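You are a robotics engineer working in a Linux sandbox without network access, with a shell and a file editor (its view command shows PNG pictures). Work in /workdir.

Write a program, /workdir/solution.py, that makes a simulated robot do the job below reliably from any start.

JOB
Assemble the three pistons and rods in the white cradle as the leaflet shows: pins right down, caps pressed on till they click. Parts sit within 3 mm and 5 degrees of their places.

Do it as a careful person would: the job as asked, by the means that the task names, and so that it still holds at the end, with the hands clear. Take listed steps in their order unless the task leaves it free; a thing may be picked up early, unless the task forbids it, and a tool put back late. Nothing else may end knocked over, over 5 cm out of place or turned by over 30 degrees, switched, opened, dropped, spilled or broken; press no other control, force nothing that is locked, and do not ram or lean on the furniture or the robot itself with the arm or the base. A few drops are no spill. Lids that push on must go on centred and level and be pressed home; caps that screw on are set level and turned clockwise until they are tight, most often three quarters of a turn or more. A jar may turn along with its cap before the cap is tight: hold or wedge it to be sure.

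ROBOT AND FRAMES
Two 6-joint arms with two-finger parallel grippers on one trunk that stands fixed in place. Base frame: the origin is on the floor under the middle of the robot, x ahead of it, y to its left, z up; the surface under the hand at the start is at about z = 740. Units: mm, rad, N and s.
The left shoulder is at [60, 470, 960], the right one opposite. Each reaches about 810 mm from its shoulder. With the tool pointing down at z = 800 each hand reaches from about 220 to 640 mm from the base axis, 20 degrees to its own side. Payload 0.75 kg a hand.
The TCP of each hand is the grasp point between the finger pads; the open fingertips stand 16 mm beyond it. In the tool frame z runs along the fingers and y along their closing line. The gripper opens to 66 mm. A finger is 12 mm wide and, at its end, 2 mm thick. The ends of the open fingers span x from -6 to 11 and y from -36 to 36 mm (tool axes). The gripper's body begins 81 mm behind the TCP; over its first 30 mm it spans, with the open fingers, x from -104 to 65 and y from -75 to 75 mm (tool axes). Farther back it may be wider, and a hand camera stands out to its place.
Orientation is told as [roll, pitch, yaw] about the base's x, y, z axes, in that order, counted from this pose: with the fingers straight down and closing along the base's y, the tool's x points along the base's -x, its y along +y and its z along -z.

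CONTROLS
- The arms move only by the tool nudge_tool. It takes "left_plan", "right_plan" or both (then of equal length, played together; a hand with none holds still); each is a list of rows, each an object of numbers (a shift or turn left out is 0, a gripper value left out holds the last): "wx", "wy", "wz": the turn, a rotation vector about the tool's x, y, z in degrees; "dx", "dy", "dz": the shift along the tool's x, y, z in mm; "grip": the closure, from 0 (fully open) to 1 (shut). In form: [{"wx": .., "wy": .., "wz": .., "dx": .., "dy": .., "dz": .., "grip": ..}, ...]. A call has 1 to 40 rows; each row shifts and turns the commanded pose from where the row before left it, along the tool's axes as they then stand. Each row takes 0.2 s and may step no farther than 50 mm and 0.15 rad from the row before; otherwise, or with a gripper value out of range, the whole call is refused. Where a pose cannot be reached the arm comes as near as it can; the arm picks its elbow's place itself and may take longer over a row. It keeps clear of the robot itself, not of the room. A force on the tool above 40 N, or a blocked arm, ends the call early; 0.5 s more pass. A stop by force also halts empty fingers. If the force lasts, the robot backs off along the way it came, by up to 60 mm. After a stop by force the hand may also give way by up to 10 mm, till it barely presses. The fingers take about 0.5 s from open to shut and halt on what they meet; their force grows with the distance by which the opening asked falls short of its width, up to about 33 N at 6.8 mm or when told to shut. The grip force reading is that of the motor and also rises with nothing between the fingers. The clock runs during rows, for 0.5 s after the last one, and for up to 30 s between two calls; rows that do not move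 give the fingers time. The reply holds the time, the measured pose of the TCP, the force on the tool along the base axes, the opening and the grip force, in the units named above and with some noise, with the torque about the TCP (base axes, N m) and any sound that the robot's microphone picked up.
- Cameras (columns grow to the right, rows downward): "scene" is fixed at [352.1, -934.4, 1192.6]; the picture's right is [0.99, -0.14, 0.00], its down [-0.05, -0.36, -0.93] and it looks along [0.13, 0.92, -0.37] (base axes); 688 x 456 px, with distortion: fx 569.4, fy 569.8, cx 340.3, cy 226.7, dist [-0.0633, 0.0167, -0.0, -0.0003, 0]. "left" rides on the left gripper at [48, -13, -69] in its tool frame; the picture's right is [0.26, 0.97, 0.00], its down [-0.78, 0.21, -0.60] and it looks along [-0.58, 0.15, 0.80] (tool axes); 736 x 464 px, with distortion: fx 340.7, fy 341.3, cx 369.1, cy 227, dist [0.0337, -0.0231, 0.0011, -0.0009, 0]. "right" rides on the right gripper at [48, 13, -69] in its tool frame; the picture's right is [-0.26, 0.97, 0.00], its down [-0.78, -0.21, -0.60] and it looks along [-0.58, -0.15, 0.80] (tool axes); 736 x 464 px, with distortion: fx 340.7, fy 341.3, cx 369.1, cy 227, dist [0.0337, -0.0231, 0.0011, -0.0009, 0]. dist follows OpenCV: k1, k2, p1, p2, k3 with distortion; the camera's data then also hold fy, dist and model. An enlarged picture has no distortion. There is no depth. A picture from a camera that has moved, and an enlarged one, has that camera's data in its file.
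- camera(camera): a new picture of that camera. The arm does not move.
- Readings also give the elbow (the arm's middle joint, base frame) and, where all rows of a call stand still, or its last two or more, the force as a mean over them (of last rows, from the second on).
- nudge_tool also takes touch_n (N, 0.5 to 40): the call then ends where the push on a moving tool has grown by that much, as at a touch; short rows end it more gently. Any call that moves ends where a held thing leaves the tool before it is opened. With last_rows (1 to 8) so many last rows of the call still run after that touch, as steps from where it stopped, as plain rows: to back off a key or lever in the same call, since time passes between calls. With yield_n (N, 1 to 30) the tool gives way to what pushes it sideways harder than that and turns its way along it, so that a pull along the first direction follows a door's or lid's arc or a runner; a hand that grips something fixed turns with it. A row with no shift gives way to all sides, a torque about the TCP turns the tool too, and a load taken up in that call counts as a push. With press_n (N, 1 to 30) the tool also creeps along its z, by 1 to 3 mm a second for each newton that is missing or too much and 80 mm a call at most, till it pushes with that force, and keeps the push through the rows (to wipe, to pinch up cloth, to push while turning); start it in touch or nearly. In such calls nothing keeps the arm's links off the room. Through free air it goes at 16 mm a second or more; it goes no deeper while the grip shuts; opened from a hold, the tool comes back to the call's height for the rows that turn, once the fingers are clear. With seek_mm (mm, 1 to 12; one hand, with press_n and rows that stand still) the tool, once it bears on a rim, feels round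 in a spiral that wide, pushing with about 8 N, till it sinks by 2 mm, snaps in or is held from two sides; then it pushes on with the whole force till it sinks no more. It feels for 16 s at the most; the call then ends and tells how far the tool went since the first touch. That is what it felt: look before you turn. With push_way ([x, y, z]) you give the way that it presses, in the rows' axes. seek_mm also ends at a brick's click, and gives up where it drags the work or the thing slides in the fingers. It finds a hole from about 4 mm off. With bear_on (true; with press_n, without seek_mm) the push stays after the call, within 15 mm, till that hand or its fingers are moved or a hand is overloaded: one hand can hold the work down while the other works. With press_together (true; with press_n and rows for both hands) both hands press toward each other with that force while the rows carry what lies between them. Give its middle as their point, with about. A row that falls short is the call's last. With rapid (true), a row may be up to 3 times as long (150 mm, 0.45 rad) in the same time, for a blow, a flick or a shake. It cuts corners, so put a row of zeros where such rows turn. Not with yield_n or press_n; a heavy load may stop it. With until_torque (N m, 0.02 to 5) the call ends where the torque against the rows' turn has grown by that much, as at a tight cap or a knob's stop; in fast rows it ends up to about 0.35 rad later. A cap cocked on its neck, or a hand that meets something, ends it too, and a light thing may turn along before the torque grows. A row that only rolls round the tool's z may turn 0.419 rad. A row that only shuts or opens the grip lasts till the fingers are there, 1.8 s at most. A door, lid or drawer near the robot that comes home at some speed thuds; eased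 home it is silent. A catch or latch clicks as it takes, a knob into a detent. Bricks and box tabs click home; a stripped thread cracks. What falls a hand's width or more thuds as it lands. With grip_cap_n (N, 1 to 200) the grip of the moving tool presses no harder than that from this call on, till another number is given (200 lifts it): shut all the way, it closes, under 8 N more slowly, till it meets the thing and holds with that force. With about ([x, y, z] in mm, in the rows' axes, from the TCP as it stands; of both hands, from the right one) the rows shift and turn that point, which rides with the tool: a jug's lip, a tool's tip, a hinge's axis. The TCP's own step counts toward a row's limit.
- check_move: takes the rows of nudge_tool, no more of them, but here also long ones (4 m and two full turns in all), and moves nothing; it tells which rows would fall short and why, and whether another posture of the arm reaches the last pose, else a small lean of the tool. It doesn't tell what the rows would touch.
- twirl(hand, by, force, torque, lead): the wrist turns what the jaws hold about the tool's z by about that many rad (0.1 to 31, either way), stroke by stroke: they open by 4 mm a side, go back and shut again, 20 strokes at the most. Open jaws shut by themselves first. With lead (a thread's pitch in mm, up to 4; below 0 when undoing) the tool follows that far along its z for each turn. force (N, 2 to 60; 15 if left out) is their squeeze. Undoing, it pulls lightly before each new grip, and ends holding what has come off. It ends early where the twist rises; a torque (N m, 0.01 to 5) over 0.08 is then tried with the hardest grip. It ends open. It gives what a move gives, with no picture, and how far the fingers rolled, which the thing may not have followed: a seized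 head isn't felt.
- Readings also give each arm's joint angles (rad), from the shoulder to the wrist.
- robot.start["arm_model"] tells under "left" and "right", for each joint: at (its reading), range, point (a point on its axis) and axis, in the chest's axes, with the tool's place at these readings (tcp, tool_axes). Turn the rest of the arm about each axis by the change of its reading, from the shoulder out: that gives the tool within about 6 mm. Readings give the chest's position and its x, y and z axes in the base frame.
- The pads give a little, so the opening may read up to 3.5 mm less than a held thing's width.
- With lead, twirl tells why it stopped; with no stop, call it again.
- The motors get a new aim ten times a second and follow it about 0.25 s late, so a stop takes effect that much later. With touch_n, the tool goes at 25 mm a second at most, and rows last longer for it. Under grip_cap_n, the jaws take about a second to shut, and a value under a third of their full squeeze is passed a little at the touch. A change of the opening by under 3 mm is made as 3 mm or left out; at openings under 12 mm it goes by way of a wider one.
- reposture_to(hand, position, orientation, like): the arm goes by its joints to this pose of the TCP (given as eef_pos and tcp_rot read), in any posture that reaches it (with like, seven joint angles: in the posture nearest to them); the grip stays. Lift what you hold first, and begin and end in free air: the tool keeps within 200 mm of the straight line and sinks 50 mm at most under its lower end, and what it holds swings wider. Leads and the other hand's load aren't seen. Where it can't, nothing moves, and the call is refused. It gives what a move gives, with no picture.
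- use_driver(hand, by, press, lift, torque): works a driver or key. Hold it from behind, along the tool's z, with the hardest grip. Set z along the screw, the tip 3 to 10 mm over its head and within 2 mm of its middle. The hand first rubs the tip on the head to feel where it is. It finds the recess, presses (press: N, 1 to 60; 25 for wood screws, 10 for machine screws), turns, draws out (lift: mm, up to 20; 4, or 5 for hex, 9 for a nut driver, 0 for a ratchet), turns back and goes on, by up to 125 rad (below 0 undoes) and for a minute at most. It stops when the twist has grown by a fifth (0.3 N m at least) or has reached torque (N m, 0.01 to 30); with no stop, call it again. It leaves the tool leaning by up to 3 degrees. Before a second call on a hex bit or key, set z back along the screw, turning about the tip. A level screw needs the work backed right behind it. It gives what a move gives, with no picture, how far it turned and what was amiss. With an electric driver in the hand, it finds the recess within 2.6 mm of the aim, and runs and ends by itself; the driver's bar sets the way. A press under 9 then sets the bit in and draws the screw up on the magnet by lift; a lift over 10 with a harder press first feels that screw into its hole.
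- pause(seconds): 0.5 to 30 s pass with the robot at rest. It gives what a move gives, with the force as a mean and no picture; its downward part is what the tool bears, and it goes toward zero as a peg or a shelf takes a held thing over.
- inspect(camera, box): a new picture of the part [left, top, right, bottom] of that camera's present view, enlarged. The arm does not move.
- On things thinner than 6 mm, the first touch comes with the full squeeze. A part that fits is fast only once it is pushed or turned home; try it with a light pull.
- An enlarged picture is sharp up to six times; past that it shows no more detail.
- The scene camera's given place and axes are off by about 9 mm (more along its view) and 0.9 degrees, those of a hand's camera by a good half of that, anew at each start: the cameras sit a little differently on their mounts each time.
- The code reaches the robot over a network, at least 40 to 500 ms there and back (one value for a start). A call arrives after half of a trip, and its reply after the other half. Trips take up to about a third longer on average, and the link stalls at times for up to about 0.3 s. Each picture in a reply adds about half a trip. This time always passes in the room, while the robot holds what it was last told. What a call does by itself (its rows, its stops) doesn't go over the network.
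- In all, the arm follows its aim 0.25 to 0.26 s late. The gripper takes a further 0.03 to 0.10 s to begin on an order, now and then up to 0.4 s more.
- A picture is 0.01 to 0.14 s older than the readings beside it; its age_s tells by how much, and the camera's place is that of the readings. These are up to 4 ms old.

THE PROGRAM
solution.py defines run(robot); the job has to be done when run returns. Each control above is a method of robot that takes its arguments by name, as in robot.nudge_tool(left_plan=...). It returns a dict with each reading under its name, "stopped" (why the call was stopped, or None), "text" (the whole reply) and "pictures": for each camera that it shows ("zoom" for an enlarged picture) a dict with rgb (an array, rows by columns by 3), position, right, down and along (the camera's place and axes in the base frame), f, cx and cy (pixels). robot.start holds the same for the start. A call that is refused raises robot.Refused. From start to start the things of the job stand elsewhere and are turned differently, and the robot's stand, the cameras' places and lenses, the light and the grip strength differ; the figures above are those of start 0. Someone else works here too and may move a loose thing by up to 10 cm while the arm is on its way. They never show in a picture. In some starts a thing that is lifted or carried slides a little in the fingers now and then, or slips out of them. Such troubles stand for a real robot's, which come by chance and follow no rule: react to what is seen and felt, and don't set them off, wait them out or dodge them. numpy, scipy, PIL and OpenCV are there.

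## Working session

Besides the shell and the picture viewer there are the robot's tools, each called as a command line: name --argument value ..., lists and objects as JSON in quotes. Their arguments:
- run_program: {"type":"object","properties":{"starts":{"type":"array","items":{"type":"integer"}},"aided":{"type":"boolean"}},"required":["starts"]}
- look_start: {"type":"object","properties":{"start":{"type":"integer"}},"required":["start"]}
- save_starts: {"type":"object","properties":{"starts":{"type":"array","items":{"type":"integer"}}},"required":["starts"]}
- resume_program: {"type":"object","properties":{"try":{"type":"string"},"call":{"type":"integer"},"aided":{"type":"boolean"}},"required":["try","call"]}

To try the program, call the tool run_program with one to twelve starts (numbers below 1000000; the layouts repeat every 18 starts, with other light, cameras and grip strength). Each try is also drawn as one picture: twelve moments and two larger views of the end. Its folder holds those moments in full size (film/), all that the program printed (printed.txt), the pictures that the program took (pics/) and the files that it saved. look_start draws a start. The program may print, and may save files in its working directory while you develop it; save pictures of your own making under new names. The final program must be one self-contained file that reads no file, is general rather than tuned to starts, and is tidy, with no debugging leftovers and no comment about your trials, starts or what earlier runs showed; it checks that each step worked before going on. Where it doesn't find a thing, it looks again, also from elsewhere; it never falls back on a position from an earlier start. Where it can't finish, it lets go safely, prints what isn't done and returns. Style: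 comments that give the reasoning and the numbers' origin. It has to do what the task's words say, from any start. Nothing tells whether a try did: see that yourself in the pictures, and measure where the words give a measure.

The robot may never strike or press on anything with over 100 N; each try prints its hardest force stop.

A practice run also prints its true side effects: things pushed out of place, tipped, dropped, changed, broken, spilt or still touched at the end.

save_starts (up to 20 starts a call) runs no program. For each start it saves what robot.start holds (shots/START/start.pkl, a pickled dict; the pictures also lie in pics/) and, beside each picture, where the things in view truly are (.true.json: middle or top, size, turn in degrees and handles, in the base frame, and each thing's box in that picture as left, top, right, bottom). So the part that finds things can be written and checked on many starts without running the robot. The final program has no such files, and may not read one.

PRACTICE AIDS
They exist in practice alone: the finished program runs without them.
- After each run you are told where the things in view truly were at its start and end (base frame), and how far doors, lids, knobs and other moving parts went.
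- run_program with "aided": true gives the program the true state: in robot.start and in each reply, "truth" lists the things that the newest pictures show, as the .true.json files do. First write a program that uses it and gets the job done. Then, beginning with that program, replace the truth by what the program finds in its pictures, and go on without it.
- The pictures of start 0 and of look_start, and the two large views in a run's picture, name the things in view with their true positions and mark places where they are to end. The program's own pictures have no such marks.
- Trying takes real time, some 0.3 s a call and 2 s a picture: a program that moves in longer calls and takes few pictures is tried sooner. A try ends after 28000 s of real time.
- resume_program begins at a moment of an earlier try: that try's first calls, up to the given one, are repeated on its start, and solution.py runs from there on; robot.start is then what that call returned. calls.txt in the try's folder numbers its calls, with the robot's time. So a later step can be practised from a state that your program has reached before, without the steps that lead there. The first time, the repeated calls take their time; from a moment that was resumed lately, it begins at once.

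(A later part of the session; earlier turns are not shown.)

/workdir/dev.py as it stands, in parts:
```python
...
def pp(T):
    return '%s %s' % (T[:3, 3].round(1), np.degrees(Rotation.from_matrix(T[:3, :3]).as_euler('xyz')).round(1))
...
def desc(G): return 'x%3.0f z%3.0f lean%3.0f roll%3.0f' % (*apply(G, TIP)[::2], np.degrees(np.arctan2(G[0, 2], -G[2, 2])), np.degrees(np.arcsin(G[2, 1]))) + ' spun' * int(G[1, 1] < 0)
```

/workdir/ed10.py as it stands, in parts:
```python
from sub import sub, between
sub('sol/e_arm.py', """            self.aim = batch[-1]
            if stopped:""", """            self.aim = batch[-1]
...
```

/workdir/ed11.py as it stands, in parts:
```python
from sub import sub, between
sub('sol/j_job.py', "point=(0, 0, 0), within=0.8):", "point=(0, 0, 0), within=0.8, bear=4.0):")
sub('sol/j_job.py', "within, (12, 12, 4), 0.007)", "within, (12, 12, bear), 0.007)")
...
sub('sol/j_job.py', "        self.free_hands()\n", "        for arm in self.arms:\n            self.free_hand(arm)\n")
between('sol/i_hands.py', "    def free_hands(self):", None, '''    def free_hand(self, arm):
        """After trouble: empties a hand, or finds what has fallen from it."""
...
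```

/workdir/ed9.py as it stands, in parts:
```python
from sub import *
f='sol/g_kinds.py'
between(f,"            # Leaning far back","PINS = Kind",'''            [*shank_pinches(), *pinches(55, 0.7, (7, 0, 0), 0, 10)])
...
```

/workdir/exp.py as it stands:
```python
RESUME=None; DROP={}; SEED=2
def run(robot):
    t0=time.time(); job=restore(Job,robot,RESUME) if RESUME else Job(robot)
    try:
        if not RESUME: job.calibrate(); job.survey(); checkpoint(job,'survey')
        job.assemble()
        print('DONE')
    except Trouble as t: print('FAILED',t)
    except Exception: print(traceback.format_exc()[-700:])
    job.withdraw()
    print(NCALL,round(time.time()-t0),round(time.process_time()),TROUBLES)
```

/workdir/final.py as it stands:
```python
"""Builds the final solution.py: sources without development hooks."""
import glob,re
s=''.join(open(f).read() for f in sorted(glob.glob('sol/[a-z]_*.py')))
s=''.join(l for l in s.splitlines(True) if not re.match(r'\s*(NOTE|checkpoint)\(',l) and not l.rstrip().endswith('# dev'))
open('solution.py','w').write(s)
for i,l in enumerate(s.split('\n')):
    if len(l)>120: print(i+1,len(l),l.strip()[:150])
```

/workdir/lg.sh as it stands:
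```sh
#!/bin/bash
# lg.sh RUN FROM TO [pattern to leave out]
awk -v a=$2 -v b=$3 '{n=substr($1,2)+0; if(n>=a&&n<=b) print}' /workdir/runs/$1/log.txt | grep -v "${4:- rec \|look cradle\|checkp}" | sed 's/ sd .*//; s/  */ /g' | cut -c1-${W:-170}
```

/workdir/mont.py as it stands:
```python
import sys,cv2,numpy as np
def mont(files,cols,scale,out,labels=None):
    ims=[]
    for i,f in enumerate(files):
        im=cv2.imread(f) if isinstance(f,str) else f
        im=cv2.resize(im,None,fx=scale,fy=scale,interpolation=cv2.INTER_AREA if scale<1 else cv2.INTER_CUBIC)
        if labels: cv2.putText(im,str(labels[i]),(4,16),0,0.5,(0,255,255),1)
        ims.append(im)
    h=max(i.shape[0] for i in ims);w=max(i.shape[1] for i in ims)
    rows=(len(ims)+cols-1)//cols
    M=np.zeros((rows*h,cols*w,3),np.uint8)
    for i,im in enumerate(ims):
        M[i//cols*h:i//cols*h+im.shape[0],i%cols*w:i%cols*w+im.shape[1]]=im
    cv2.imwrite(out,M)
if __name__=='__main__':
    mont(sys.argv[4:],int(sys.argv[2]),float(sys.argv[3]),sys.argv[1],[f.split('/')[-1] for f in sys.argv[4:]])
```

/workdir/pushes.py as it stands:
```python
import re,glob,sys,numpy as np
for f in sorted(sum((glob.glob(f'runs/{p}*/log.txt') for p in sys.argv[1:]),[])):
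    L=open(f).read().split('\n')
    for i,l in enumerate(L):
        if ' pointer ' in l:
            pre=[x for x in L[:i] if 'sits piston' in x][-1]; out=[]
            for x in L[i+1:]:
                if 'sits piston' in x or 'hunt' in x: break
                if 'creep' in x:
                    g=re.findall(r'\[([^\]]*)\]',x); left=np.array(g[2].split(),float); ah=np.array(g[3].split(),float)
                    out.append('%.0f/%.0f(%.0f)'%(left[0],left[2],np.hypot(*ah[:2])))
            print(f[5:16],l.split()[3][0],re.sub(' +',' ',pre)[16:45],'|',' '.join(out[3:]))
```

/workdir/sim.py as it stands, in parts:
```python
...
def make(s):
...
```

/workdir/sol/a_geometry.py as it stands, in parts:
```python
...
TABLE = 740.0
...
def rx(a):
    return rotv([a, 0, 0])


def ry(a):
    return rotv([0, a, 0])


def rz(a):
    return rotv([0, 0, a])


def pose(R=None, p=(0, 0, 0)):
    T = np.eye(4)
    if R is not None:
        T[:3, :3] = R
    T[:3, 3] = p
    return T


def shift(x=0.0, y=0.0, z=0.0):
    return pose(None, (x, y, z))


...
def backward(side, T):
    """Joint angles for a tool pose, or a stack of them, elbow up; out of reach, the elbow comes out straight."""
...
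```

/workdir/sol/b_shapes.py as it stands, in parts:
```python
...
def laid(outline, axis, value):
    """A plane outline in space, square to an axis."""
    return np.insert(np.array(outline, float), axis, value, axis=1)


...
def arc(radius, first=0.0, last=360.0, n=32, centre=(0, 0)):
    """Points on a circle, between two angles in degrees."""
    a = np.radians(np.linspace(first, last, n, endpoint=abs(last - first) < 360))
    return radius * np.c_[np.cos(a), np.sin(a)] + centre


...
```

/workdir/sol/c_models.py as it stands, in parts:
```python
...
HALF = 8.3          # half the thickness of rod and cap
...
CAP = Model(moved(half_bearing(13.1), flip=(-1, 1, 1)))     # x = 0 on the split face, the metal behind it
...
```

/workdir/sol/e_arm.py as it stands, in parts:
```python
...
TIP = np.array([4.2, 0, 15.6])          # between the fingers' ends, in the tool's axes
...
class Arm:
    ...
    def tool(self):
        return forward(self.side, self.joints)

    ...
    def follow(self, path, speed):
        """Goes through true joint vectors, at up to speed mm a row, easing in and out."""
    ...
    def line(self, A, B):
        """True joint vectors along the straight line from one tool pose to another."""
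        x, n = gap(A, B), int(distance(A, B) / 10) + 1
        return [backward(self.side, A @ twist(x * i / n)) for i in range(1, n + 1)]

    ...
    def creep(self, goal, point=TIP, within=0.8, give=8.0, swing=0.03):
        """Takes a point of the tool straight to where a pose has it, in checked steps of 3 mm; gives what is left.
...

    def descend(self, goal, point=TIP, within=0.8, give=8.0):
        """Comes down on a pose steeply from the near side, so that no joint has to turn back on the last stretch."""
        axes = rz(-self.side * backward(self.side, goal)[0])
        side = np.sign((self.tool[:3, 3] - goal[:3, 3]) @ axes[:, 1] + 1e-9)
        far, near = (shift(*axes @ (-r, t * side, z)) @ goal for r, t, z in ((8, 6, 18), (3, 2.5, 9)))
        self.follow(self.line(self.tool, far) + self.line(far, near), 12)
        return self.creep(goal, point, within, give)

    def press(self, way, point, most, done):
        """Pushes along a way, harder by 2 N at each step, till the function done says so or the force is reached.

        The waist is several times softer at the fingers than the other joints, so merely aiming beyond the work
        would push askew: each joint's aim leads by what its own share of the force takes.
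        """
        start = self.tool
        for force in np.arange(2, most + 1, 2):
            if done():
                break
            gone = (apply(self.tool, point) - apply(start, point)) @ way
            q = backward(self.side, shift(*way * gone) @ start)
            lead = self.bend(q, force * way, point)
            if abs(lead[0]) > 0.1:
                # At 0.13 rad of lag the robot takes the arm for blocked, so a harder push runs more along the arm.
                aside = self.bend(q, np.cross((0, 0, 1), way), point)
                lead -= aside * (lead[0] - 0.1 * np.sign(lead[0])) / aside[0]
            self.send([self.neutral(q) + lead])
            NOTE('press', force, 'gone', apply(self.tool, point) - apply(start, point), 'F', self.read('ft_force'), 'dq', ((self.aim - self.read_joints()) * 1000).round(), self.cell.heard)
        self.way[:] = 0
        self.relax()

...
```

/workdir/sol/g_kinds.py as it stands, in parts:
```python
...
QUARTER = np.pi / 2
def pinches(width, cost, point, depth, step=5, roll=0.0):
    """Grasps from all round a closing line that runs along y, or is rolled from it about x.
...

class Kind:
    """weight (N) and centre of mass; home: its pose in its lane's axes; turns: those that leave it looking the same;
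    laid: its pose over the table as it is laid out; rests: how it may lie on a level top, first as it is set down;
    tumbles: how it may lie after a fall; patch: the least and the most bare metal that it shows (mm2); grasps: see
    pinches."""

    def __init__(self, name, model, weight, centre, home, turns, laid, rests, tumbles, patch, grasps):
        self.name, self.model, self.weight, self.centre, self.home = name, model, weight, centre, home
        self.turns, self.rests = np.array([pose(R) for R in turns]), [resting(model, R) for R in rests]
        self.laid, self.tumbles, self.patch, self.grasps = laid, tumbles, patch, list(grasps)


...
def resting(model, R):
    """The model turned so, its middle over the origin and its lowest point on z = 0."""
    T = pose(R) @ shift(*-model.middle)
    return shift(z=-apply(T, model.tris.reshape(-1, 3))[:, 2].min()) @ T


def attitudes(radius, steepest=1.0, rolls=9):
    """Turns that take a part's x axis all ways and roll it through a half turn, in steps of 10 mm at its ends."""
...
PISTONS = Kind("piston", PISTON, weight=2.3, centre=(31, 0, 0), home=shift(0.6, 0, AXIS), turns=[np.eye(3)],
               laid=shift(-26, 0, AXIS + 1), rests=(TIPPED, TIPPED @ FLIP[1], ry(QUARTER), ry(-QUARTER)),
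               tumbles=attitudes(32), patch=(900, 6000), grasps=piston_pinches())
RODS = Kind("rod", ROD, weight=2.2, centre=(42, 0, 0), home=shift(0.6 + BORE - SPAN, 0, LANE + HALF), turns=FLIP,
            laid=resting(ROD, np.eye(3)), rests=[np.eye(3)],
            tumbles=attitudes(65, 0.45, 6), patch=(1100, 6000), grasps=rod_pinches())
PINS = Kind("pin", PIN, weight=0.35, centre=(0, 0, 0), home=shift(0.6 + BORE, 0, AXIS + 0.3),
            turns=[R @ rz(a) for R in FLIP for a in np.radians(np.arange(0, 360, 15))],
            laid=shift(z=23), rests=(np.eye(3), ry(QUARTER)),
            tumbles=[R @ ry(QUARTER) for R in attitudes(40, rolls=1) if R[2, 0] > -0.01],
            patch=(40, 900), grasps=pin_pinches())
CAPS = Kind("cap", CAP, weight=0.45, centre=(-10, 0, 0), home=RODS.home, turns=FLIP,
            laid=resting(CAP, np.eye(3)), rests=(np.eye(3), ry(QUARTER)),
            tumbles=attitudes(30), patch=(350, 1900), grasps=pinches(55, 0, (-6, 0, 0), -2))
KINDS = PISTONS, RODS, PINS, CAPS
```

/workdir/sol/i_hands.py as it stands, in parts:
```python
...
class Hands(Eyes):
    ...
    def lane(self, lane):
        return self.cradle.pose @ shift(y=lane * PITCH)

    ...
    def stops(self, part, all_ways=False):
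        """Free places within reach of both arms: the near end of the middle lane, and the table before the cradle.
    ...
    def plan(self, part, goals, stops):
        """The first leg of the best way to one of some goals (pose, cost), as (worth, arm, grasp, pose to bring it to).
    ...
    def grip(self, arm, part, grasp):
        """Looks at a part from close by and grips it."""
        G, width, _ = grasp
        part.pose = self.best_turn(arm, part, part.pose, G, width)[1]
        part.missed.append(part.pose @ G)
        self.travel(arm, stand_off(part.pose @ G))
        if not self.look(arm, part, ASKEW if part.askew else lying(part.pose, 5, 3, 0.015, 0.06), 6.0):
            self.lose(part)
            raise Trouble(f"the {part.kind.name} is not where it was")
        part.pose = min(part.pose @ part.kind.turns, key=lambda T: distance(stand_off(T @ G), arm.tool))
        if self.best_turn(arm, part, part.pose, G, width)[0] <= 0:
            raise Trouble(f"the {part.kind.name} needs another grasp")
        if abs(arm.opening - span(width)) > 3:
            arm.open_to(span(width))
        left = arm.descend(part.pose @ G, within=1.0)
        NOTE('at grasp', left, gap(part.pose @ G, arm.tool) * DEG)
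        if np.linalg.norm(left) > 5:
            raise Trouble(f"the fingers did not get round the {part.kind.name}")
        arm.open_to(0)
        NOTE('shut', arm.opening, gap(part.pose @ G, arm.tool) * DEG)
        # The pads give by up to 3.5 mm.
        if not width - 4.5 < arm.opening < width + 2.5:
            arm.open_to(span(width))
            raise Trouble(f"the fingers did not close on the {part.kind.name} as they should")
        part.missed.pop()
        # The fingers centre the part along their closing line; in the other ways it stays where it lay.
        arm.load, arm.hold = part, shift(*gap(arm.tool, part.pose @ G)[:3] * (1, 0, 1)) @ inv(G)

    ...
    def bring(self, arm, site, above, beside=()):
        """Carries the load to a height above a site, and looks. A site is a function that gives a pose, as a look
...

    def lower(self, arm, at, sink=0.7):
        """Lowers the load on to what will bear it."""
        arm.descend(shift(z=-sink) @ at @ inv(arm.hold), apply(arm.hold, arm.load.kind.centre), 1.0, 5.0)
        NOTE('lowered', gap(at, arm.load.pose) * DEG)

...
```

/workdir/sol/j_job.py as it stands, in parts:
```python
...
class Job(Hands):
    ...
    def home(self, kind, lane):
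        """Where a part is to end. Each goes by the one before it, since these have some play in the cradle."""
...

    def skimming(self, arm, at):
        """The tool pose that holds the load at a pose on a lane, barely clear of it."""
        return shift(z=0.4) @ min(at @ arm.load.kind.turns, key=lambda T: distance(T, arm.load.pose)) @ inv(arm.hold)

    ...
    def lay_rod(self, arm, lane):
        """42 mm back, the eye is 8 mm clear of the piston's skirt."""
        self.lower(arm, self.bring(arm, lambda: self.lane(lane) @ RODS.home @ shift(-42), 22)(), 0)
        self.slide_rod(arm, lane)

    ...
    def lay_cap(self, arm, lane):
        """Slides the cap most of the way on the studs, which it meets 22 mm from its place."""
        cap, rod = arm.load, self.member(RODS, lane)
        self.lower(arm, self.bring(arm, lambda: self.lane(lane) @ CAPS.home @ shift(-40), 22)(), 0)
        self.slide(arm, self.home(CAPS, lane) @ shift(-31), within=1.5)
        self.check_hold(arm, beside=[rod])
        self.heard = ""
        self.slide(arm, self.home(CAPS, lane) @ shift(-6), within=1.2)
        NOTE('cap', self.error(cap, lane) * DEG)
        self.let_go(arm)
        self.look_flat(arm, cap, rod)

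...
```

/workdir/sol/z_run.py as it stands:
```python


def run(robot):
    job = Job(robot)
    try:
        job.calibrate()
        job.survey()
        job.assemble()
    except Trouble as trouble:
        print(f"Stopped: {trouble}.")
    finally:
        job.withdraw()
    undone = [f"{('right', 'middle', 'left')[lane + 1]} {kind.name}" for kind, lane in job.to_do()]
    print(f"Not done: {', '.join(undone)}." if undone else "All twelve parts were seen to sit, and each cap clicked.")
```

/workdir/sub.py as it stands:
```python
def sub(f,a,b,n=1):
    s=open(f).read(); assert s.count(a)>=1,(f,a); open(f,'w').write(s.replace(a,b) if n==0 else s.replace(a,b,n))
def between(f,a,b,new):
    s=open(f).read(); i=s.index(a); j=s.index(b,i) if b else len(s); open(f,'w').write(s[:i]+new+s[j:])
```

```bash
cd /workdir && python3 - <<'E'
from sub import *
f='sol/e_arm.py'
between(f,'    def descend','    def press','''    def descend(self, goal, point=TIP, within=0.8, give=8.0, plumb=0):
        """Comes down on a pose steeply from the near side, so that no joint has to turn back on the last stretch.

        The tool arrives up to 6 mm aside. Where there is less room, it lines up first and goes the last plumb mm
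        straight down.
        """
        axes, above = rz(-self.side * backward(self.side, goal)[0]), shift(z=plumb) @ goal
        side = np.sign((self.tool[:3, 3] - goal[:3, 3]) @ axes[:, 1] + 1e-9)
        far, near = (shift(*axes @ (-r, t * side, z)) @ above for r, t, z in ((8, 6, 18), (3, 2.5, 9)))
        self.follow(self.line(self.tool, far) + self.line(far, near), 12)
        if plumb:
            self.creep(shift(*-axes[:, 0]) @ above, point, 1.5, give)
        return self.creep(goal, point, within, give)

''')
f='sol/i_hands.py'
sub(f,"        left = arm.descend(part.pose @ G, within=1.0)\n","        # Beside a piston or cap the open fingers have 4 to 5 mm of room, and a finger that bears on a cap flips it.\n        left = arm.descend(part.pose @ G, within=1.0, give=4.0, plumb=10)\n")
sub(f,"def lower(self, arm, at, sink=0.7):","def lower(self, arm, at, sink=0.7, plumb=0):")
sub(f,"centre), 1.0, 5.0)","centre), 1.0, 5.0, plumb)")
f='sol/j_job.py'
sub(f,"        self.lower(arm, self.bring(arm, lambda: self.lane(lane) @ RODS.home @ shift(-42), 22)(), 0)\n","        self.lay(arm, lane, 42)\n")
sub(f,"        self.lower(arm, self.bring(arm, lambda: self.lane(lane) @ CAPS.home @ shift(-40), 22)(), 0)\n","        self.lay(arm, lane, 40)\n")
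sub(f,"    def skimming",'''    def lay(self, arm, lane, back):
        """Lowers the load between a lane's lips, which are 3.4 mm high, some way back from its place."""
        at = self.bring(arm, lambda: self.lane(lane) @ arm.load.kind.home @ shift(-back), 26)()
        self.lower(arm, at, 0, 4)

    def skimming''')
f='sol/g_kinds.py'
sub(f,"class Kind:",'''def cap_pinches():
    """Between its two ends, high enough to clear the lanes' lips. One that stands on an end is taken by its faces."""
    yield from pinches(55, 0, (-6, 0, 0), -2)
    for point in laid(arc(20, 120, 240, 5), 2, 0):
        yield from pinches(2 * HALF, 0.3, point, 4, 10, QUARTER)


class Kind:''')
sub(f,"grasps=pinches(55, 0, (-6, 0, 0), -2))","grasps=cap_pinches())")
sub(f,"rests=(np.eye(3), ry(QUARTER)),\n            tumbles=attitudes(30)","rests=(np.eye(3), ry(QUARTER)),\n            tumbles=attitudes(30)")
E
./mk.sh dev.py exp.py; cat sim.py; cat > t50.py <<'E'
from sim import *
cell=make(3); 
for kind,lanes in ((PISTONS,(0,1,-1)),(RODS,(1,-1,0)),(PINS,(1,-1,0))):
    for p,l in zip([p for p in cell.parts if p.kind is kind],lanes): p.pose=cell.home(kind,l); p.lane=l
part=[p for p in cell.parts if p.kind is CAPS][0]
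for xy,yaw in (((345,-240),-56),((500,-420),30),((400,100),120),((560,-250),200)):
    part.pose=pose(rz(np.radians(yaw)),(*xy,TABLE))@resting(CAP,rx(QUARTER))
    for _ in range(5):
        goals=cell.goals(CAPS,0); t=time.time(); m,arm,g,goal=cell.plan(part,goals,cell.stops(part))
        if m<0.06: m,arm,g,goal=cell.plan(part,goals,cell.stops(part)+cell.stops(part,True))
        print(round(m,2),arm.name,g[1],desc(g[0]),pp(goal),round(time.time()-t)); part.pose=goal
        if m<=0 or any(goal is q for q,_ in goals): break
    print()
E
python3 t50.py
cat > solution.py <<'E'
def run(robot):
    r=robot.inspect(camera="right", box=[120,60,616,372])
    r=robot.inspect(camera="scene", box=[200,290,320,370])
E
```

```text
import solution as S, pickle, time, numpy as np
from solution import *
L=pickle.load(open('/workdir/layouts.pkl','rb'))
class R: start=pickle.load(open('/workdir/shots/0/start.pkl','rb'))
S.log=lambda *a: None
def make(s):
    cell=restore(Job,R,'/workdir/runs/023_start0/ck_0069_survey.pkl'); o,yaw,T=L[s]
    for a in cell.arms: a.offset=np.zeros(6)
    cell.place_cradle(pose(rz(yaw),(*o,TABLE))); cell.parts=[]; cell.racks=[]
    for t in T:
        k={'piston':PISTONS,'connecting rod':RODS,'gudgeon pin':PINS,'big-end cap':CAPS}.get(t['name'])
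        if k:
            P=pose(rz(np.radians(t['yaw']+90)),t['centre'])@shift(*-k.model.middle); cell.parts.append(Part(k,P))
            if k is PISTONS: cell.racks.append(Body(PISTON_RACK,P))
            if k is PINS: cell.racks.append(Body(PIN_RACK,P))
    return cell
0.34 right 16.6 x-15 z  0 lean 90 roll 90 [380.3 -30.5 740. ] [-4. 90.  0.] 1
0.74 right 55 x -7 z -1 lean135 roll  0 [518.  -20.8 776.4] [0. 0. 4.] 0

0.22 right 16.6 x -7 z  0 lean 90 roll 90 [380.3 -30.5 740. ] [-4. 90.  0.] 0
0.74 right 55 x -7 z -1 lean135 roll  0 [518.  -20.8 776.4] [0. 0. 4.] 0

0.0 left 55 x -6 z -2 lean-180 roll  0 [518.  -20.8 776.4] [0. 0. 4.] 1

-0.0 left 55 x -6 z -2 lean-180 roll  0 [518.  -20.8 776.4] [0. 0. 4.] 0
```

resume_program --try "045_start111" --call 820

```text
start 111: the program ran to its end; ended at 1076 s after 2 calls; force stops 0; side effects: pr cap is still touched; picture: runs/046_start111/film.png
truly, at the start (base frame, mm): piston middle [580.0, 373.0, 779.0], turned -86.0 degrees; connecting rod middle [625.0, -225.0, 748.0], turned -91.0 degrees; gudgeon pin middle [452.0, 301.0, 763.0], turned -86.0 degrees; piston middle [587.0, 283.0, 779.0], turned -86.0 degrees; connecting rod middle [678.0, -309.0, 748.0], turned -85.0 degrees; gudgeon pin middle [455.0, 253.0, 763.0], turned -86.0 degrees; piston middle [594.0, 193.0, 779.0], turned -86.0 degrees; connecting rod middle [671.0, -435.0, 748.0], turned -83.0 degrees; gudgeon pin middle [459.0, 205.0, 763.0], turned -86.0 degrees; big-end cap middle [474.0, -212.0, 748.0], turned -97.0 degrees; big-end cap middle [411.0, -297.0, 748.0], turned -93.0 degrees; big-end cap middle [531.0, -323.0, 748.0], turned -67.0 degrees
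truly, at the end (base frame, mm): piston middle [638.0, -104.0, 779.0], turned -86.0 degrees; connecting rod middle [564.0, 70.0, 778.0], turned -85.0 degrees; gudgeon pin middle [626.0, -15.0, 780.0], turned -158.0 degrees; piston middle [624.0, 76.0, 779.0], turned -86.0 degrees; connecting rod middle [578.0, -108.0, 778.0], turned -86.0 degrees; gudgeon pin middle [635.0, -105.0, 780.0], turned 163.0 degrees; piston middle [630.0, -15.0, 779.0], turned -85.0 degrees; connecting rod middle [569.0, -19.0, 778.0], turned -86.0 degrees; gudgeon pin middle [621.0, 76.0, 780.0], turned -118.0 degrees; big-end cap middle [505.0, 65.0, 779.0], turned -85.0 degrees; big-end cap middle [519.0, -113.0, 779.0], turned -86.0 degrees; big-end cap middle [359.0, -228.0, 769.0], turned -145.0 degrees
```

```bash
cd /workdir && sed -n '814,822p' runs/045_start111/calls.txt; python3 mont.py m.png 2 1 runs/046_start111/pics/*zoom*.png
```

```text
814 1063.0 s inspect
815 1069.9 s nudge_tool
816 1070.0 s inspect
817 1072.6 s nudge_tool
818 1073.5 s nudge_tool
819 1074.3 s nudge_tool
820 1075.1 s nudge_tool
821 1076.4 s nudge_tool
822 1077.6 s nudge_tool
```

View /workdir/m.png

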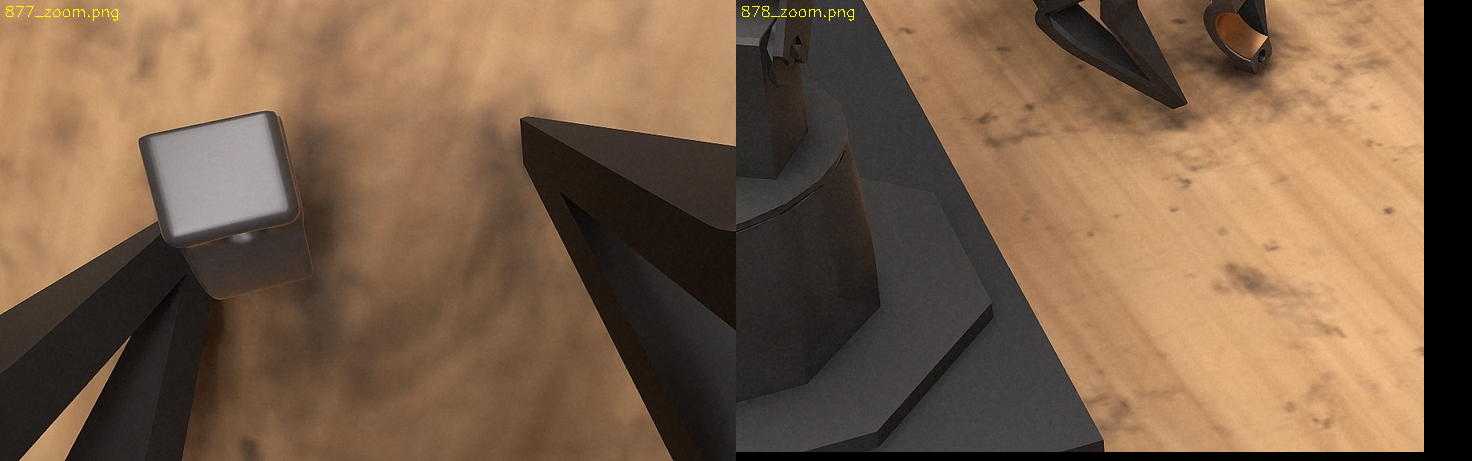

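```bash
cd /workdir && python3 - <<'E'
from sub import *
sub('sol/i_hands.py','plumb=10','plumb=13')
sub('sol/g_kinds.py',"rests=(np.eye(3), ry(QUARTER)),\n            tumbles=attitudes(30)","rests=(np.eye(3), ry(QUARTER), ry(-QUARTER)),\n            tumbles=attitudes(30)")
E
python3 final.py; ./mk.sh dev.py exp.py; python3 t50.py
```

```text
0.34 right 16.6 x-15 z  0 lean 90 roll 90 [380.3 -30.5 740. ] [-4. 90.  0.] 1
0.74 right 55 x -7 z -1 lean135 roll  0 [518.  -20.8 776.4] [0. 0. 4.] 0

0.27 right 16.6 x-12 z -0 lean-90 roll 90 [380.3 -30.5 763.5] [  4. -90.   0.] 1
0.66 right 55 x -5 z  2 lean-40 roll  0 [ 343.3 -241.9  748.3] [  0.   0. -41.] 1
0.99 right 55 x -7 z  2 lean 30 roll  0 [518.  -20.8 776.4] [0. 0. 4.] 0

0.13 left 16.6 x-13 z -0 lean-90 roll 90 [380.3 -30.5 763.5] [  4. -90.   0.] 1
0.66 right 55 x -5 z  2 lean-40 roll  0 [ 343.3 -241.9  748.3] [  0.   0. -41.] 1
0.99 right 55 x -7 z  2 lean 30 roll  0 [518.  -20.8 776.4] [0. 0. 4.] 0

-0.0 left 55 x -6 z -2 lean-180 roll  0 [518.  -20.8 776.4] [0. 0. 4.] 1
```

run_program --starts '[111,120,122,128,130,133]'

```text
start 111: the program ran to its end; ended at 1117 s after 924 calls; force stops 0; side effects: none; picture: runs/047_start111/film.png
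truly, at the start (base frame, mm): piston middle [580.0, 373.0, 779.0], turned -86.0 degrees; connecting rod middle [625.0, -225.0, 748.0], turned -91.0 degrees; gudgeon pin middle [452.0, 301.0, 763.0], turned -86.0 degrees; piston middle [587.0, 283.0, 779.0], turned -86.0 degrees; connecting rod middle [678.0, -309.0, 748.0], turned -85.0 degrees; gudgeon pin middle [455.0, 253.0, 763.0], turned -86.0 degrees; piston middle [594.0, 193.0, 779.0], turned -86.0 degrees; connecting rod middle [671.0, -435.0, 748.0], turned -83.0 degrees; gudgeon pin middle [459.0, 205.0, 763.0], turned -86.0 degrees; big-end cap middle [474.0, -212.0, 748.0], turned -97.0 degrees; big-end cap middle [411.0, -297.0, 748.0], turned -93.0 degrees; big-end cap middle [531.0, -323.0, 748.0], turned -67.0 degrees
truly, at the end (base frame, mm): piston middle [638.0, -103.0, 779.0], turned -86.0 degrees; connecting rod middle [564.0, 70.0, 778.0], turned -85.0 degrees; gudgeon pin middle [628.0, -16.0, 780.0], turned -155.0 degrees; piston middle [624.0, 75.0, 779.0], turned -86.0 degrees; connecting rod middle [577.0, -108.0, 778.0], turned -85.0 degrees; gudgeon pin middle [635.0, -103.0, 780.0], turned -73.0 degrees; piston middle [632.0, -15.0, 779.0], turned -86.0 degrees; connecting rod middle [571.0, -20.0, 779.0], turned -86.0 degrees; gudgeon pin middle [621.0, 75.0, 780.0], turned -108.0 degrees; big-end cap middle [505.0, 65.0, 779.0], turned -85.0 degrees; big-end cap middle [519.0, -113.0, 779.0], turned -85.0 degrees; big-end cap middle [512.0, -24.0, 779.0], turned -86.0 degrees
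DONE
[924] 1403 43 ['515 the fingers did not get round the pin', '525 the fingers did not get round the pin']

start 120: the program ran to its end; ended at 1056 s after 900 calls; force stops 0; side effects: none; picture: runs/047_start120/film.png
truly, at the start (base frame, mm): piston middle [585.0, 408.0, 779.0], turned -85.0 degrees; connecting rod middle [662.0, -161.0, 748.0], turned -82.0 degrees; gudgeon pin middle [457.0, 334.0, 763.0], turned -85.0 degrees; piston middle [592.0, 318.0, 779.0], turned -85.0 degrees; connecting rod middle [684.0, -266.0, 748.0], turned -108.0 degrees; gudgeon pin middle [461.0, 287.0, 763.0], turned -85.0 degrees; piston middle [600.0, 228.0, 779.0], turned -85.0 degrees; connecting rod middle [645.0, -391.0, 748.0], turned -105.0 degrees; gudgeon pin middle [465.0, 239.0, 763.0], turned -85.0 degrees; big-end cap middle [553.0, -199.0, 748.0], turned -68.0 degrees; big-end cap middle [474.0, -304.0, 748.0], turned -76.0 degrees; big-end cap middle [523.0, -299.0, 748.0], turned -91.0 degrees
truly, at the end (base frame, mm): piston middle [647.0, -69.0, 779.0], turned -85.0 degrees; connecting rod middle [571.0, 104.0, 778.0], turned -85.0 degrees; gudgeon pin middle [635.0, 21.0, 780.0], turned 3.0 degrees; piston middle [631.0, 109.0, 779.0], turned -85.0 degrees; connecting rod middle [586.0, -74.0, 778.0], turned -86.0 degrees; gudgeon pin middle [643.0, -69.0, 780.0], turned 174.0 degrees; piston middle [639.0, 21.0, 779.0], turned -85.0 degrees; connecting rod middle [578.0, 16.0, 778.0], turned -85.0 degrees; gudgeon pin middle [628.0, 109.0, 780.0], turned 18.0 degrees; big-end cap middle [512.0, 99.0, 779.0], turned -85.0 degrees; big-end cap middle [519.0, 11.0, 779.0], turned -85.0 degrees; big-end cap middle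 [527.0, -78.0, 779.0], turned -86.0 degrees
DONE
[900] 1385 42 []

start 122: the program ran to its end; ended at 1557 s after 970 calls; force stops 0; side effects: none; picture: runs/047_start122/film.png
truly, at the start (base frame, mm): piston middle [583.0, 380.0, 779.0], turned -85.0 degrees; connecting rod middle [632.0, -219.0, 748.0], turned -97.0 degrees; gudgeon pin middle [454.0, 307.0, 763.0], turned -85.0 degrees; piston middle [590.0, 290.0, 779.0], turned -85.0 degrees; connecting rod middle [677.0, -319.0, 748.0], turned -86.0 degrees; gudgeon pin middle [459.0, 259.0, 763.0], turned -85.0 degrees; piston middle [598.0, 200.0, 779.0], turned -85.0 degrees; connecting rod middle [656.0, -439.0, 748.0], turned -78.0 degrees; gudgeon pin middle [463.0, 211.0, 763.0], turned -85.0 degrees; big-end cap middle [383.0, -195.0, 748.0], turned -83.0 degrees; big-end cap middle [424.0, -271.0, 748.0], turned -101.0 degrees; big-end cap middle [504.0, -342.0, 748.0], turned -53.0 degrees
truly, at the end (base frame, mm): piston middle [644.0, -96.0, 779.0], turned -85.0 degrees; connecting rod middle [568.0, 77.0, 778.0], turned -85.0 degrees; gudgeon pin middle [633.0, -6.0, 780.0], turned -146.0 degrees; piston middle [629.0, 82.0, 779.0], turned -85.0 degrees; connecting rod middle [583.0, -101.0, 778.0], turned -85.0 degrees; gudgeon pin middle [640.0, -96.0, 780.0], turned 173.0 degrees; piston middle [636.0, -6.0, 779.0], turned -85.0 degrees; connecting rod middle [575.0, -11.0, 779.0], turned -85.0 degrees; gudgeon pin middle [625.0, 82.0, 780.0], turned -121.0 degrees; big-end cap middle [509.0, 72.0, 779.0], turned -85.0 degrees; big-end cap middle [524.0, -106.0, 779.0], turned -85.0 degrees; big-end cap middle [517.0, -16.0, 779.0], turned -85.0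 degrees
DONE
[970] 1839 56 []

start 128: the program ran to its end; ended at 1363 s after 1280 calls; force stops 0; side effects: none; picture: runs/047_start128/film.png
truly, at the start (base frame, mm): piston middle [604.0, 352.0, 779.0], turned -88.0 degrees; connecting rod middle [605.0, -254.0, 748.0], turned -88.0 degrees; gudgeon pin middle [472.0, 286.0, 763.0], turned -88.0 degrees; piston middle [607.0, 262.0, 779.0], turned -88.0 degrees; connecting rod middle [659.0, -334.0, 748.0], turned -79.0 degrees; gudgeon pin middle [473.0, 238.0, 763.0], turned -88.0 degrees; piston middle [610.0, 172.0, 779.0], turned -88.0 degrees; connecting rod middle [696.0, -438.0, 748.0], turned -106.0 degrees; gudgeon pin middle [475.0, 190.0, 763.0], turned -88.0 degrees; big-end cap middle [430.0, -273.0, 748.0], turned -82.0 degrees; big-end cap middle [375.0, -311.0, 748.0], turned -72.0 degrees; big-end cap middle [546.0, -431.0, 748.0], turned -92.0 degrees
truly, at the end (base frame, mm): piston middle [641.0, -126.0, 779.0], turned -88.0 degrees; connecting rod middle [574.0, 51.0, 778.0], turned -87.0 degrees; gudgeon pin middle [634.0, -37.0, 780.0], turned 146.0 degrees; piston middle [635.0, 54.0, 779.0], turned -88.0 degrees; connecting rod middle [580.0, -129.0, 778.0], turned -87.0 degrees; gudgeon pin middle [637.0, -126.0, 780.0], turned 36.0 degrees; piston middle [638.0, -37.0, 779.0], turned -88.0 degrees; connecting rod middle [577.0, -38.0, 778.0], turned -88.0 degrees; gudgeon pin middle [631.0, 53.0, 780.0], turned -121.0 degrees; big-end cap middle [515.0, 48.0, 779.0], turned -87.0 degrees; big-end cap middle [521.0, -132.0, 779.0], turned -87.0 degrees; big-end cap middle [518.0, -40.0, 779.0], turned -88.0 degrees
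DONE
[1280] 1706 64 ['111 the piston has slid in the fingers', '113 the held thing left the tool; the comman', '232 the fingers did not get round the piston', '412 the rod has slid in the fingers', '427 the fingers did not get round the rod', '1005 the held thing left the tool; the comman']

start 130: the program ran to its end; ended at 1413 s after 1056 calls; force stops 0; side effects: none; picture: runs/047_start130/film.png
truly, at the start (base frame, mm): piston middle [594.0, 374.0, 779.0], turned -85.0 degrees; connecting rod middle [689.0, -226.0, 748.0], turned -84.0 degrees; gudgeon pin middle [465.0, 301.0, 763.0], turned -85.0 degrees; piston middle [601.0, 284.0, 779.0], turned -85.0 degrees; connecting rod middle [634.0, -316.0, 748.0], turned -90.0 degrees; gudgeon pin middle [469.0, 253.0, 763.0], turned -85.0 degrees; piston middle [609.0, 194.0, 779.0], turned -85.0 degrees; connecting rod middle [665.0, -447.0, 748.0], turned -89.0 degrees; gudgeon pin middle [473.0, 205.0, 763.0], turned -85.0 degrees; big-end cap middle [400.0, -168.0, 748.0], turned -108.0 degrees; big-end cap middle [515.0, -319.0, 748.0], turned -51.0 degrees; big-end cap middle [459.0, -318.0, 748.0], turned -83.0 degrees
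truly, at the end (base frame, mm): piston middle [655.0, -103.0, 779.0], turned -85.0 degrees; connecting rod middle [579.0, 71.0, 779.0], turned -84.0 degrees; gudgeon pin middle [644.0, -13.0, 780.0], turned -51.0 degrees; piston middle [640.0, 77.0, 779.0], turned -85.0 degrees; connecting rod middle [594.0, -108.0, 779.0], turned -86.0 degrees; gudgeon pin middle [651.0, -104.0, 780.0], turned 174.0 degrees; piston middle [647.0, -12.0, 779.0], turned -85.0 degrees; connecting rod middle [586.0, -17.0, 779.0], turned -85.0 degrees; gudgeon pin middle [636.0, 77.0, 780.0], turned 13.0 degrees; big-end cap middle [520.0, 65.0, 779.0], turned -84.0 degrees; big-end cap middle [528.0, -22.0, 779.0], turned -85.0 degrees; big-end cap middle [535.0, -112.0, 779.0], turned -86.0 degrees
DONE
[1056] 1730 44 ['72 the fingers did not get round the piston', '531 the fingers did not get round the rod']

start 133: the program ran to its end; ended at 1482 s after 985 calls; force stops 0; side effects: none; picture: runs/047_start133/film.png
truly, at the start (base frame, mm): piston middle [579.0, 385.0, 779.0], turned -86.0 degrees; connecting rod middle [602.0, -220.0, 748.0], turned -83.0 degrees; gudgeon pin middle [451.0, 313.0, 763.0], turned -86.0 degrees; piston middle [586.0, 295.0, 779.0], turned -86.0 degrees; connecting rod middle [606.0, -307.0, 748.0], turned -77.0 degrees; gudgeon pin middle [454.0, 265.0, 763.0], turned -86.0 degrees; piston middle [593.0, 206.0, 779.0], turned -86.0 degrees; connecting rod middle [602.0, -438.0, 748.0], turned -112.0 degrees; gudgeon pin middle [458.0, 218.0, 763.0], turned -86.0 degrees; big-end cap middle [373.0, -192.0, 748.0], turned -90.0 degrees; big-end cap middle [485.0, -303.0, 748.0], turned -95.0 degrees; big-end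 cap middle [407.0, -377.0, 748.0], turned -48.0 degrees
truly, at the end (base frame, mm): piston middle [637.0, -91.0, 779.0], turned -86.0 degrees; connecting rod middle [562.0, 82.0, 778.0], turned -86.0 degrees; gudgeon pin middle [626.0, -2.0, 780.0], turned -166.0 degrees; piston middle [623.0, 87.0, 779.0], turned -86.0 degrees; connecting rod middle [576.0, -96.0, 778.0], turned -86.0 degrees; gudgeon pin middle [633.0, -92.0, 780.0], turned 154.0 degrees; piston middle [630.0, -2.0, 779.0], turned -86.0 degrees; connecting rod middle [569.0, -6.0, 778.0], turned -86.0 degrees; gudgeon pin middle [619.0, 87.0, 780.0], turned 13.0 degrees; big-end cap middle [503.0, 78.0, 779.0], turned -86.0 degrees; big-end cap middle [517.0, -100.0, 779.0], turned -86.0 degrees; big-end cap middle [510.0, -10.0, 779.0], turned -86.0 degrees
DONE
[985] 1822 59 []
```

```bash
cd /workdir && for x in "047_start111 507 515" "047_start130 64 72" "047_start130 523 531" "047_start128 419 427"; do W=150 ./lg.sh $x | grep -v look; echo; done; python3 pushes.py 045 047
```

```text
[510] creep [ 0. -0. -2.69] 0 [ 3.09 -1.94 -7.54] -6 [-1.74 -0.2 -2.57] [ -6. -17. 4. -12. -8. 9.]
[511] creep [-0. -1.55 -2.89] 0 [ 2.7 -2.01 -4.03] -10 [-2. -1.45 -1.94] [ -8. -17. 3. -11. -5. 10.]
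[512] creep [-0. -2.59 -2.34] 0 [-0.97 -0.56 -2.24] -6 [-2.65 -0.15 -2.5 ] [ -6. -19. 8. -10. -8. 8.]
[513] creep [-0. 0. -1.57] 0 [-1.27 -1.03 -1.32] -8 [-3.21 -0.14 -3.14] [ -5. -17. 7. -10. -4. 9.]
[514] creep [-0. 0. -3.] 0 [ -0.42 0.37 -10.4 ] -8 [-2.57 -0.14 -2.22] [ -5. -20. 9. -13. -8. 13.]
[515] creep [ 0. 0. -3.01] 0 [-0.96 -1.13 -9.34] -8 [-4.13 -0.46 -4.17] [ -6. -18. 10. -9. -5. 8.]
[515] at grasp [-0.96 -1.13 -9.34] [ 5.93 -1.16 -7.26 0.65 -0.04 -0.14]
[515] TROUBLE the fingers did not get round the pin
[515] sits pin -1 [-173.54 88.21 9.2 0.16 0.22 -0. ]
[515] plan pin -1 0.99 right x -3 z 9 lean-35 roll 0 [ 23. -89.2 56. ] [0. 0. 0.]

[64] hunt [([606.0, 397.0], 4219, np.True_), ([614.0, 291.0], 3898, np.False_), ([626.0, 188.0], 3990, np.True_), ([798.0, 76.0], 13559, np.False_)]
[67] sits piston 0 [-20.57 210.24 0.53 0.04 -0.07 -0.22]
[67] plan piston 0 0.39 left x 41 z -3 lean 24 roll 0 spun [-157.2 0. 47.3] [ -0. -14.7 0. ]
[71] creep [ 0. 0. -2.65] 0 [ 2.52 2.66 -6.85] 3 [-0.75 0.5 -3.05] [ -6. -10. -9. -3. -7. 2.]
[72] creep [-0. 1.59 -2.69] 0 [-0.17 0.82 -5.46] 1 [-2.1 -0.86 -4.35] [ -4. -10. -7. -3. -3. 1.]
[72] at grasp [ 0.69 0.31 -18.46] [ 6.84 0.05 -17.12 -0.36 0.22 -0.13]
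[72] TROUBLE the fingers did not get round the piston
[72] sits piston 0 [-18.52 209.06 0.85 0.3 -0.16 0.26]
[72] plan piston 0 0.38 left x 47 z -6 lean 32 roll 0 [-157.2 0. 47.3] [ -0. -14.7 0. ]

[525] creep [ 0. -1.32 -2.59] 0 [ 2.84 0.28 -5.19] -1 [-0.09 0.59 -0.17] [ -5. 2. -47. 5. 15. -15.]
[526] creep [ 1.37 -0. -2.72] 0 [ 2.1 -0.84 -2.26] -2 [-0.06 0.41 0.03] [ -5. 4. -51. 5. 19. -15.]
[527] creep [ 0. -2.11 -2.2 ] 0 [-0.32 0.68 -0.55] -1 [-0.51 1.13 -0.46] [ -4. 0. -42. 3. 13. -11.]
[528] creep [ 0. 0. -2.98] 0 [ -0.04 0.93 -10.65] -1 [-1.13 1.08 -0.53] [ -4. -3. -34. 1. 9. -8.]
[529] creep [-0. 0. -3.01] 0 [-0.11 0.51 -8.33] -2 [-1.5 0.85 -1.23] [ -4. -4. -30. -1. 7. -5.]
[530] creep [-0. 0. -3.03] 0 [-0.18 0.37 -6.31] -4 [-1.65 0.81 -2.23] [ -4. -3. -29. -3. 7. -1.]
[531] creep [-0. 0. -3.02] 0 [-0.65 -0.64 -5.52] -4 [-2.72 0.51 -4.47] [ -4. -1. -27. -3. 7. -1.]
[531] at grasp [-0.65 -0.64 -5.52] [-4.05 0.33 -3.78 -0.71 -0.21 0.27]
[531] TROUBLE the fingers did not get round the rod
[531] sits rod 0 [ 1.94 1.68 0.14 -0.17 -0.15 0.55]
[531] plan rod 0 0.62 right x 48 z 2 lean140 roll 0 [-82.6 0.1 36.4] [0. 0. 0.]

[421] creep [ 0. -0. -2.75] 0 [ 2.35 -0.65 -4.69] -2 [-0.77 0.16 -0.44] [ -5. -5. -27. 3. 7. -3.]
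[422] creep [ 0.8 -1.33 -2.62] 0 [ 2.7 -0.61 -1.9 ] -4 [ 0.32 -1.35 -0.27] [ -7. -2. -31. 3. 6. -5.]
[423] creep [ 1.22 -1.5 -1.33] 0 [ 0.9 -0.78 0.02] -3 [ 0.02 -1.88 0.32] [ -8. -2. -34. 4. 11. -8.]
[424] creep [ 0. -0. -2.97] 0 [ 0.58 -0.32 -11.96] -1 [-0.95 -1.32 -1.63] [ -7. -2. -29. 4. 8. -8.]
[425] creep [-0. 0. -3.1] 0 [ 1.06 0.14 -7.78] -3 [-0.29 -1.25 -0.55] [ -7. -5. -26. 3. 3. -5.]
[426] creep [ 0. -0. -2.97] 0 [-0.1 -0.65 -7.45] -4 [-1.69 -1.17 -3.2 ] [ -7. -2. -23. 3. 3. -5.]
[427] creep [-0. -0. -3.1] 0 [-1.34 -1.6 -5.31] -6 [-3.25 -1.15 -4.15] [ -6. -1. -23. 3. 10. -4.]
[427] at grasp [-1.34 -1.6 -5.31] [-2.54 1.39 -4.81 -0.59 -0.73 -0.17]
[427] TROUBLE the fingers did not get round the rod
[427] sits rod -1 [-15.81 -0.11 1.28 -0.34 -0.46 -0.55]
[427] plan rod -1 0.93 right x 42 z 2 lean160 roll 0 [-83.3 -89.8 36.4] [0. 0. 0.]

045_start10 l n 0 [-27.09 -4.48 13.1 -0.04  | 18/-3(2) 17/-4(3) 14/-4(3) 11/-3(3) 8/-3(4) 7/-3(5) 4/-1(6) 2/-0(6) 0/0(5) -1/-5(5) 5/-5(6) 3/-4(6) 3/-5(7) 2/-5(9) -0/-0(7) -1/0(4) -1/0(2) -1/0(2) -1/0(3) -1/0(4)
045_start10 r n 0 [-10.7 -0.65 11.39 0.27 2 | 2/-2(1) 0/-1(1) -1/-8(1) -2/-7(3) 5/-7(3) 4/-7(5) 3/-7(6) 3/-6(6)
045_start10 r n 0 [ 0.1 0.03 10.26 -0.06 2. | 0/-2(1) 0/-1(1) 1/1(1) -0/0(1)
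045_start10 l n 1 [-1.06 -0.66 10.85 -0.81  | -0/-7(1) -1/-5(1) -0/-1(1) -0/0(1) 0/0(1)
045_start10 r n 0 [-9.58 -0.26 11.11 -0.22  | -0/0(1) 2/-0(2) 1/-1(1) -1/-7(1) -1/-6(1) 7/-5(2) 5/-4(5) 2/-3(3) 1/1(1) -1/1(1) -1/1(1) -1/1(2) -1/1(3) -1/1(4) -1/1(4)
045_start10 l n 1 [-10.18 -0.12 10.87 0.88  | -1/-1(3) 2/-2(4) 1/-1(4) -1/-7(4) 6/-5(5) 4/-4(5) 2/0(4) 1/0(4)
045_start11 r n 0 [-18.99 -1.25 11.75 -0.25 | 10/-2(1) 7/-3(2) 4/-3(3) 1/-3(5) 1/-3(6) 7/-9(6) 5/-9(6)
045_start11 r n 0 [ 2.03 -1.04 8.12 -0.89 1 | 
045_start11 r n 0 [ 3.31 0.21 8.44 0.1 14.4 | 
045_start11 r n 0 [-0.78 2.63 10.7 -0.02 2. | 0/-0(1) -1/-0(1) -1/-7(2) -1/-3(2) -2/-3(3) -1/0(4) -0/0(4) -0/0(4) -0/0(5) -0/0(5) -0/0(6) -0/1(6) -0/1(7) -0/1(7)
045_start11 r n 0 [-9.21 2.66 11.63 0.16 3. | 1/-1(1) -0/-8(1) -1/-8(3) -2/-6(4) 5/-6(5) 5/-6(6) 3/-6(7) 2/-6(7)
045_start11 l n 1 [-25.18 0.27 13.1 -0.71 4 | 0/-1(3) 0/-1(3) -0/-0(3) 16/-3(3) 12/-2(3) 9/-3(4) 7/-3(5) 5/-3(8) 4/-2(9) 2/-2(9) 0/-1(8) 5/-8(8)
045_start11 l n 1 [-0.53 -0.45 9.93 0.28 0. | 1/-2(2) 1/-1(1) -0/-1(0) -1/-1(1) 0/-3(1) 0/-0(1) -0/-0(1) -2/-0(1) -2/-0(3) -2/-0(6) -0/-0(6)
045_start11 l n 0 [-11.69 -0.34 11.33 0.23  | 3/-2(1) 2/-2(2) 1/-1(2) -1/-6(2) -1/-3(2) -1/-1(2) -1/-1(2) 6/-0(3) 5/0(6) 3/0(8) 1/0(10) 1/0(11) -0/0(11)
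047_start11 r n 0 [-19.31 -0.2 11.69 -0.04  | 9/-2(3) 7/-3(4) 4/-3(4) 1/-3(5) 1/-2(6) 7/-9(6)
047_start11 r n 0 [ 2.66 2.36 7.44 -0.45 14 | 0/-4(4) -0/-4(4) -1/-4(5) -4/-3(5) 0/6(1) 1/7(3) -0/3(3) 0/-2(2) 0/-0(3) 0/-0(2)
047_start12 l n 0 [-25.91 -0.19 12.81 -0.88 | 17/-4(2) 14/-4(3) 12/-3(3) 8/-3(3) 6/-3(3) 3/-3(4) 2/-2(6) 1/-0(6) -0/-5(6) -1/-3(5) 6/-1(6) 4/-0(7) 1/-0(8) 1/-0(9)
047_start12 r n 0 [-12.08 -0.67 11.21 -0.26 | -0/-2(1) -0/-2(1) -1/-1(1) -1/-1(2) 2/-1(1) 1/-1(2) -0/-1(4) -0/-1(4) -1/-1(4) -1/-7(4) 5/-7(4) 4/-6(6) 3/-6(6)
047_start12 l n 1 [-10.1 -1.8 10.99 0.56 2. | 2/-2(1) 0/-2(2) 0/-2(3) -1/-2(3) -2/-2(4) -2/-2(5) -2/1(6) 1/-3(5) 2/-2(4) 0/-2(3) 6/1(4) 4/0(6) 1/0(8) 0/0(9) -0/1(10) -1/1(9)
047_start13 r n 0 [-11.56 2.28 10.92 -0.18  | 0/-1(1) 4/-3(3) 2/-2(5) 0/-1(6) -1/1(4) -1/-6(4) 5/-4(5) 2/-0(4) 0/-0(3)
047_start13 r n 0 [-9.94 -0.09 11.29 -0.04  | 1/-2(2) 1/-2(3) 1/-2(4) -1/-2(3) -1/-2(3) 5/-9(4) 5/-9(6) 4/-9(6)
047_start13 r n 0 [-0.63 -0.16 9.81 -0.23 1 | 0/-2(3) -2/-2(3) -2/2(0) -2/3(2) 0/4(2) 1/4(2) 1/4(2) 0/-3(2) -1/-4(2) -1/-2(1) -1/-2(1) -1/-0(1)
```

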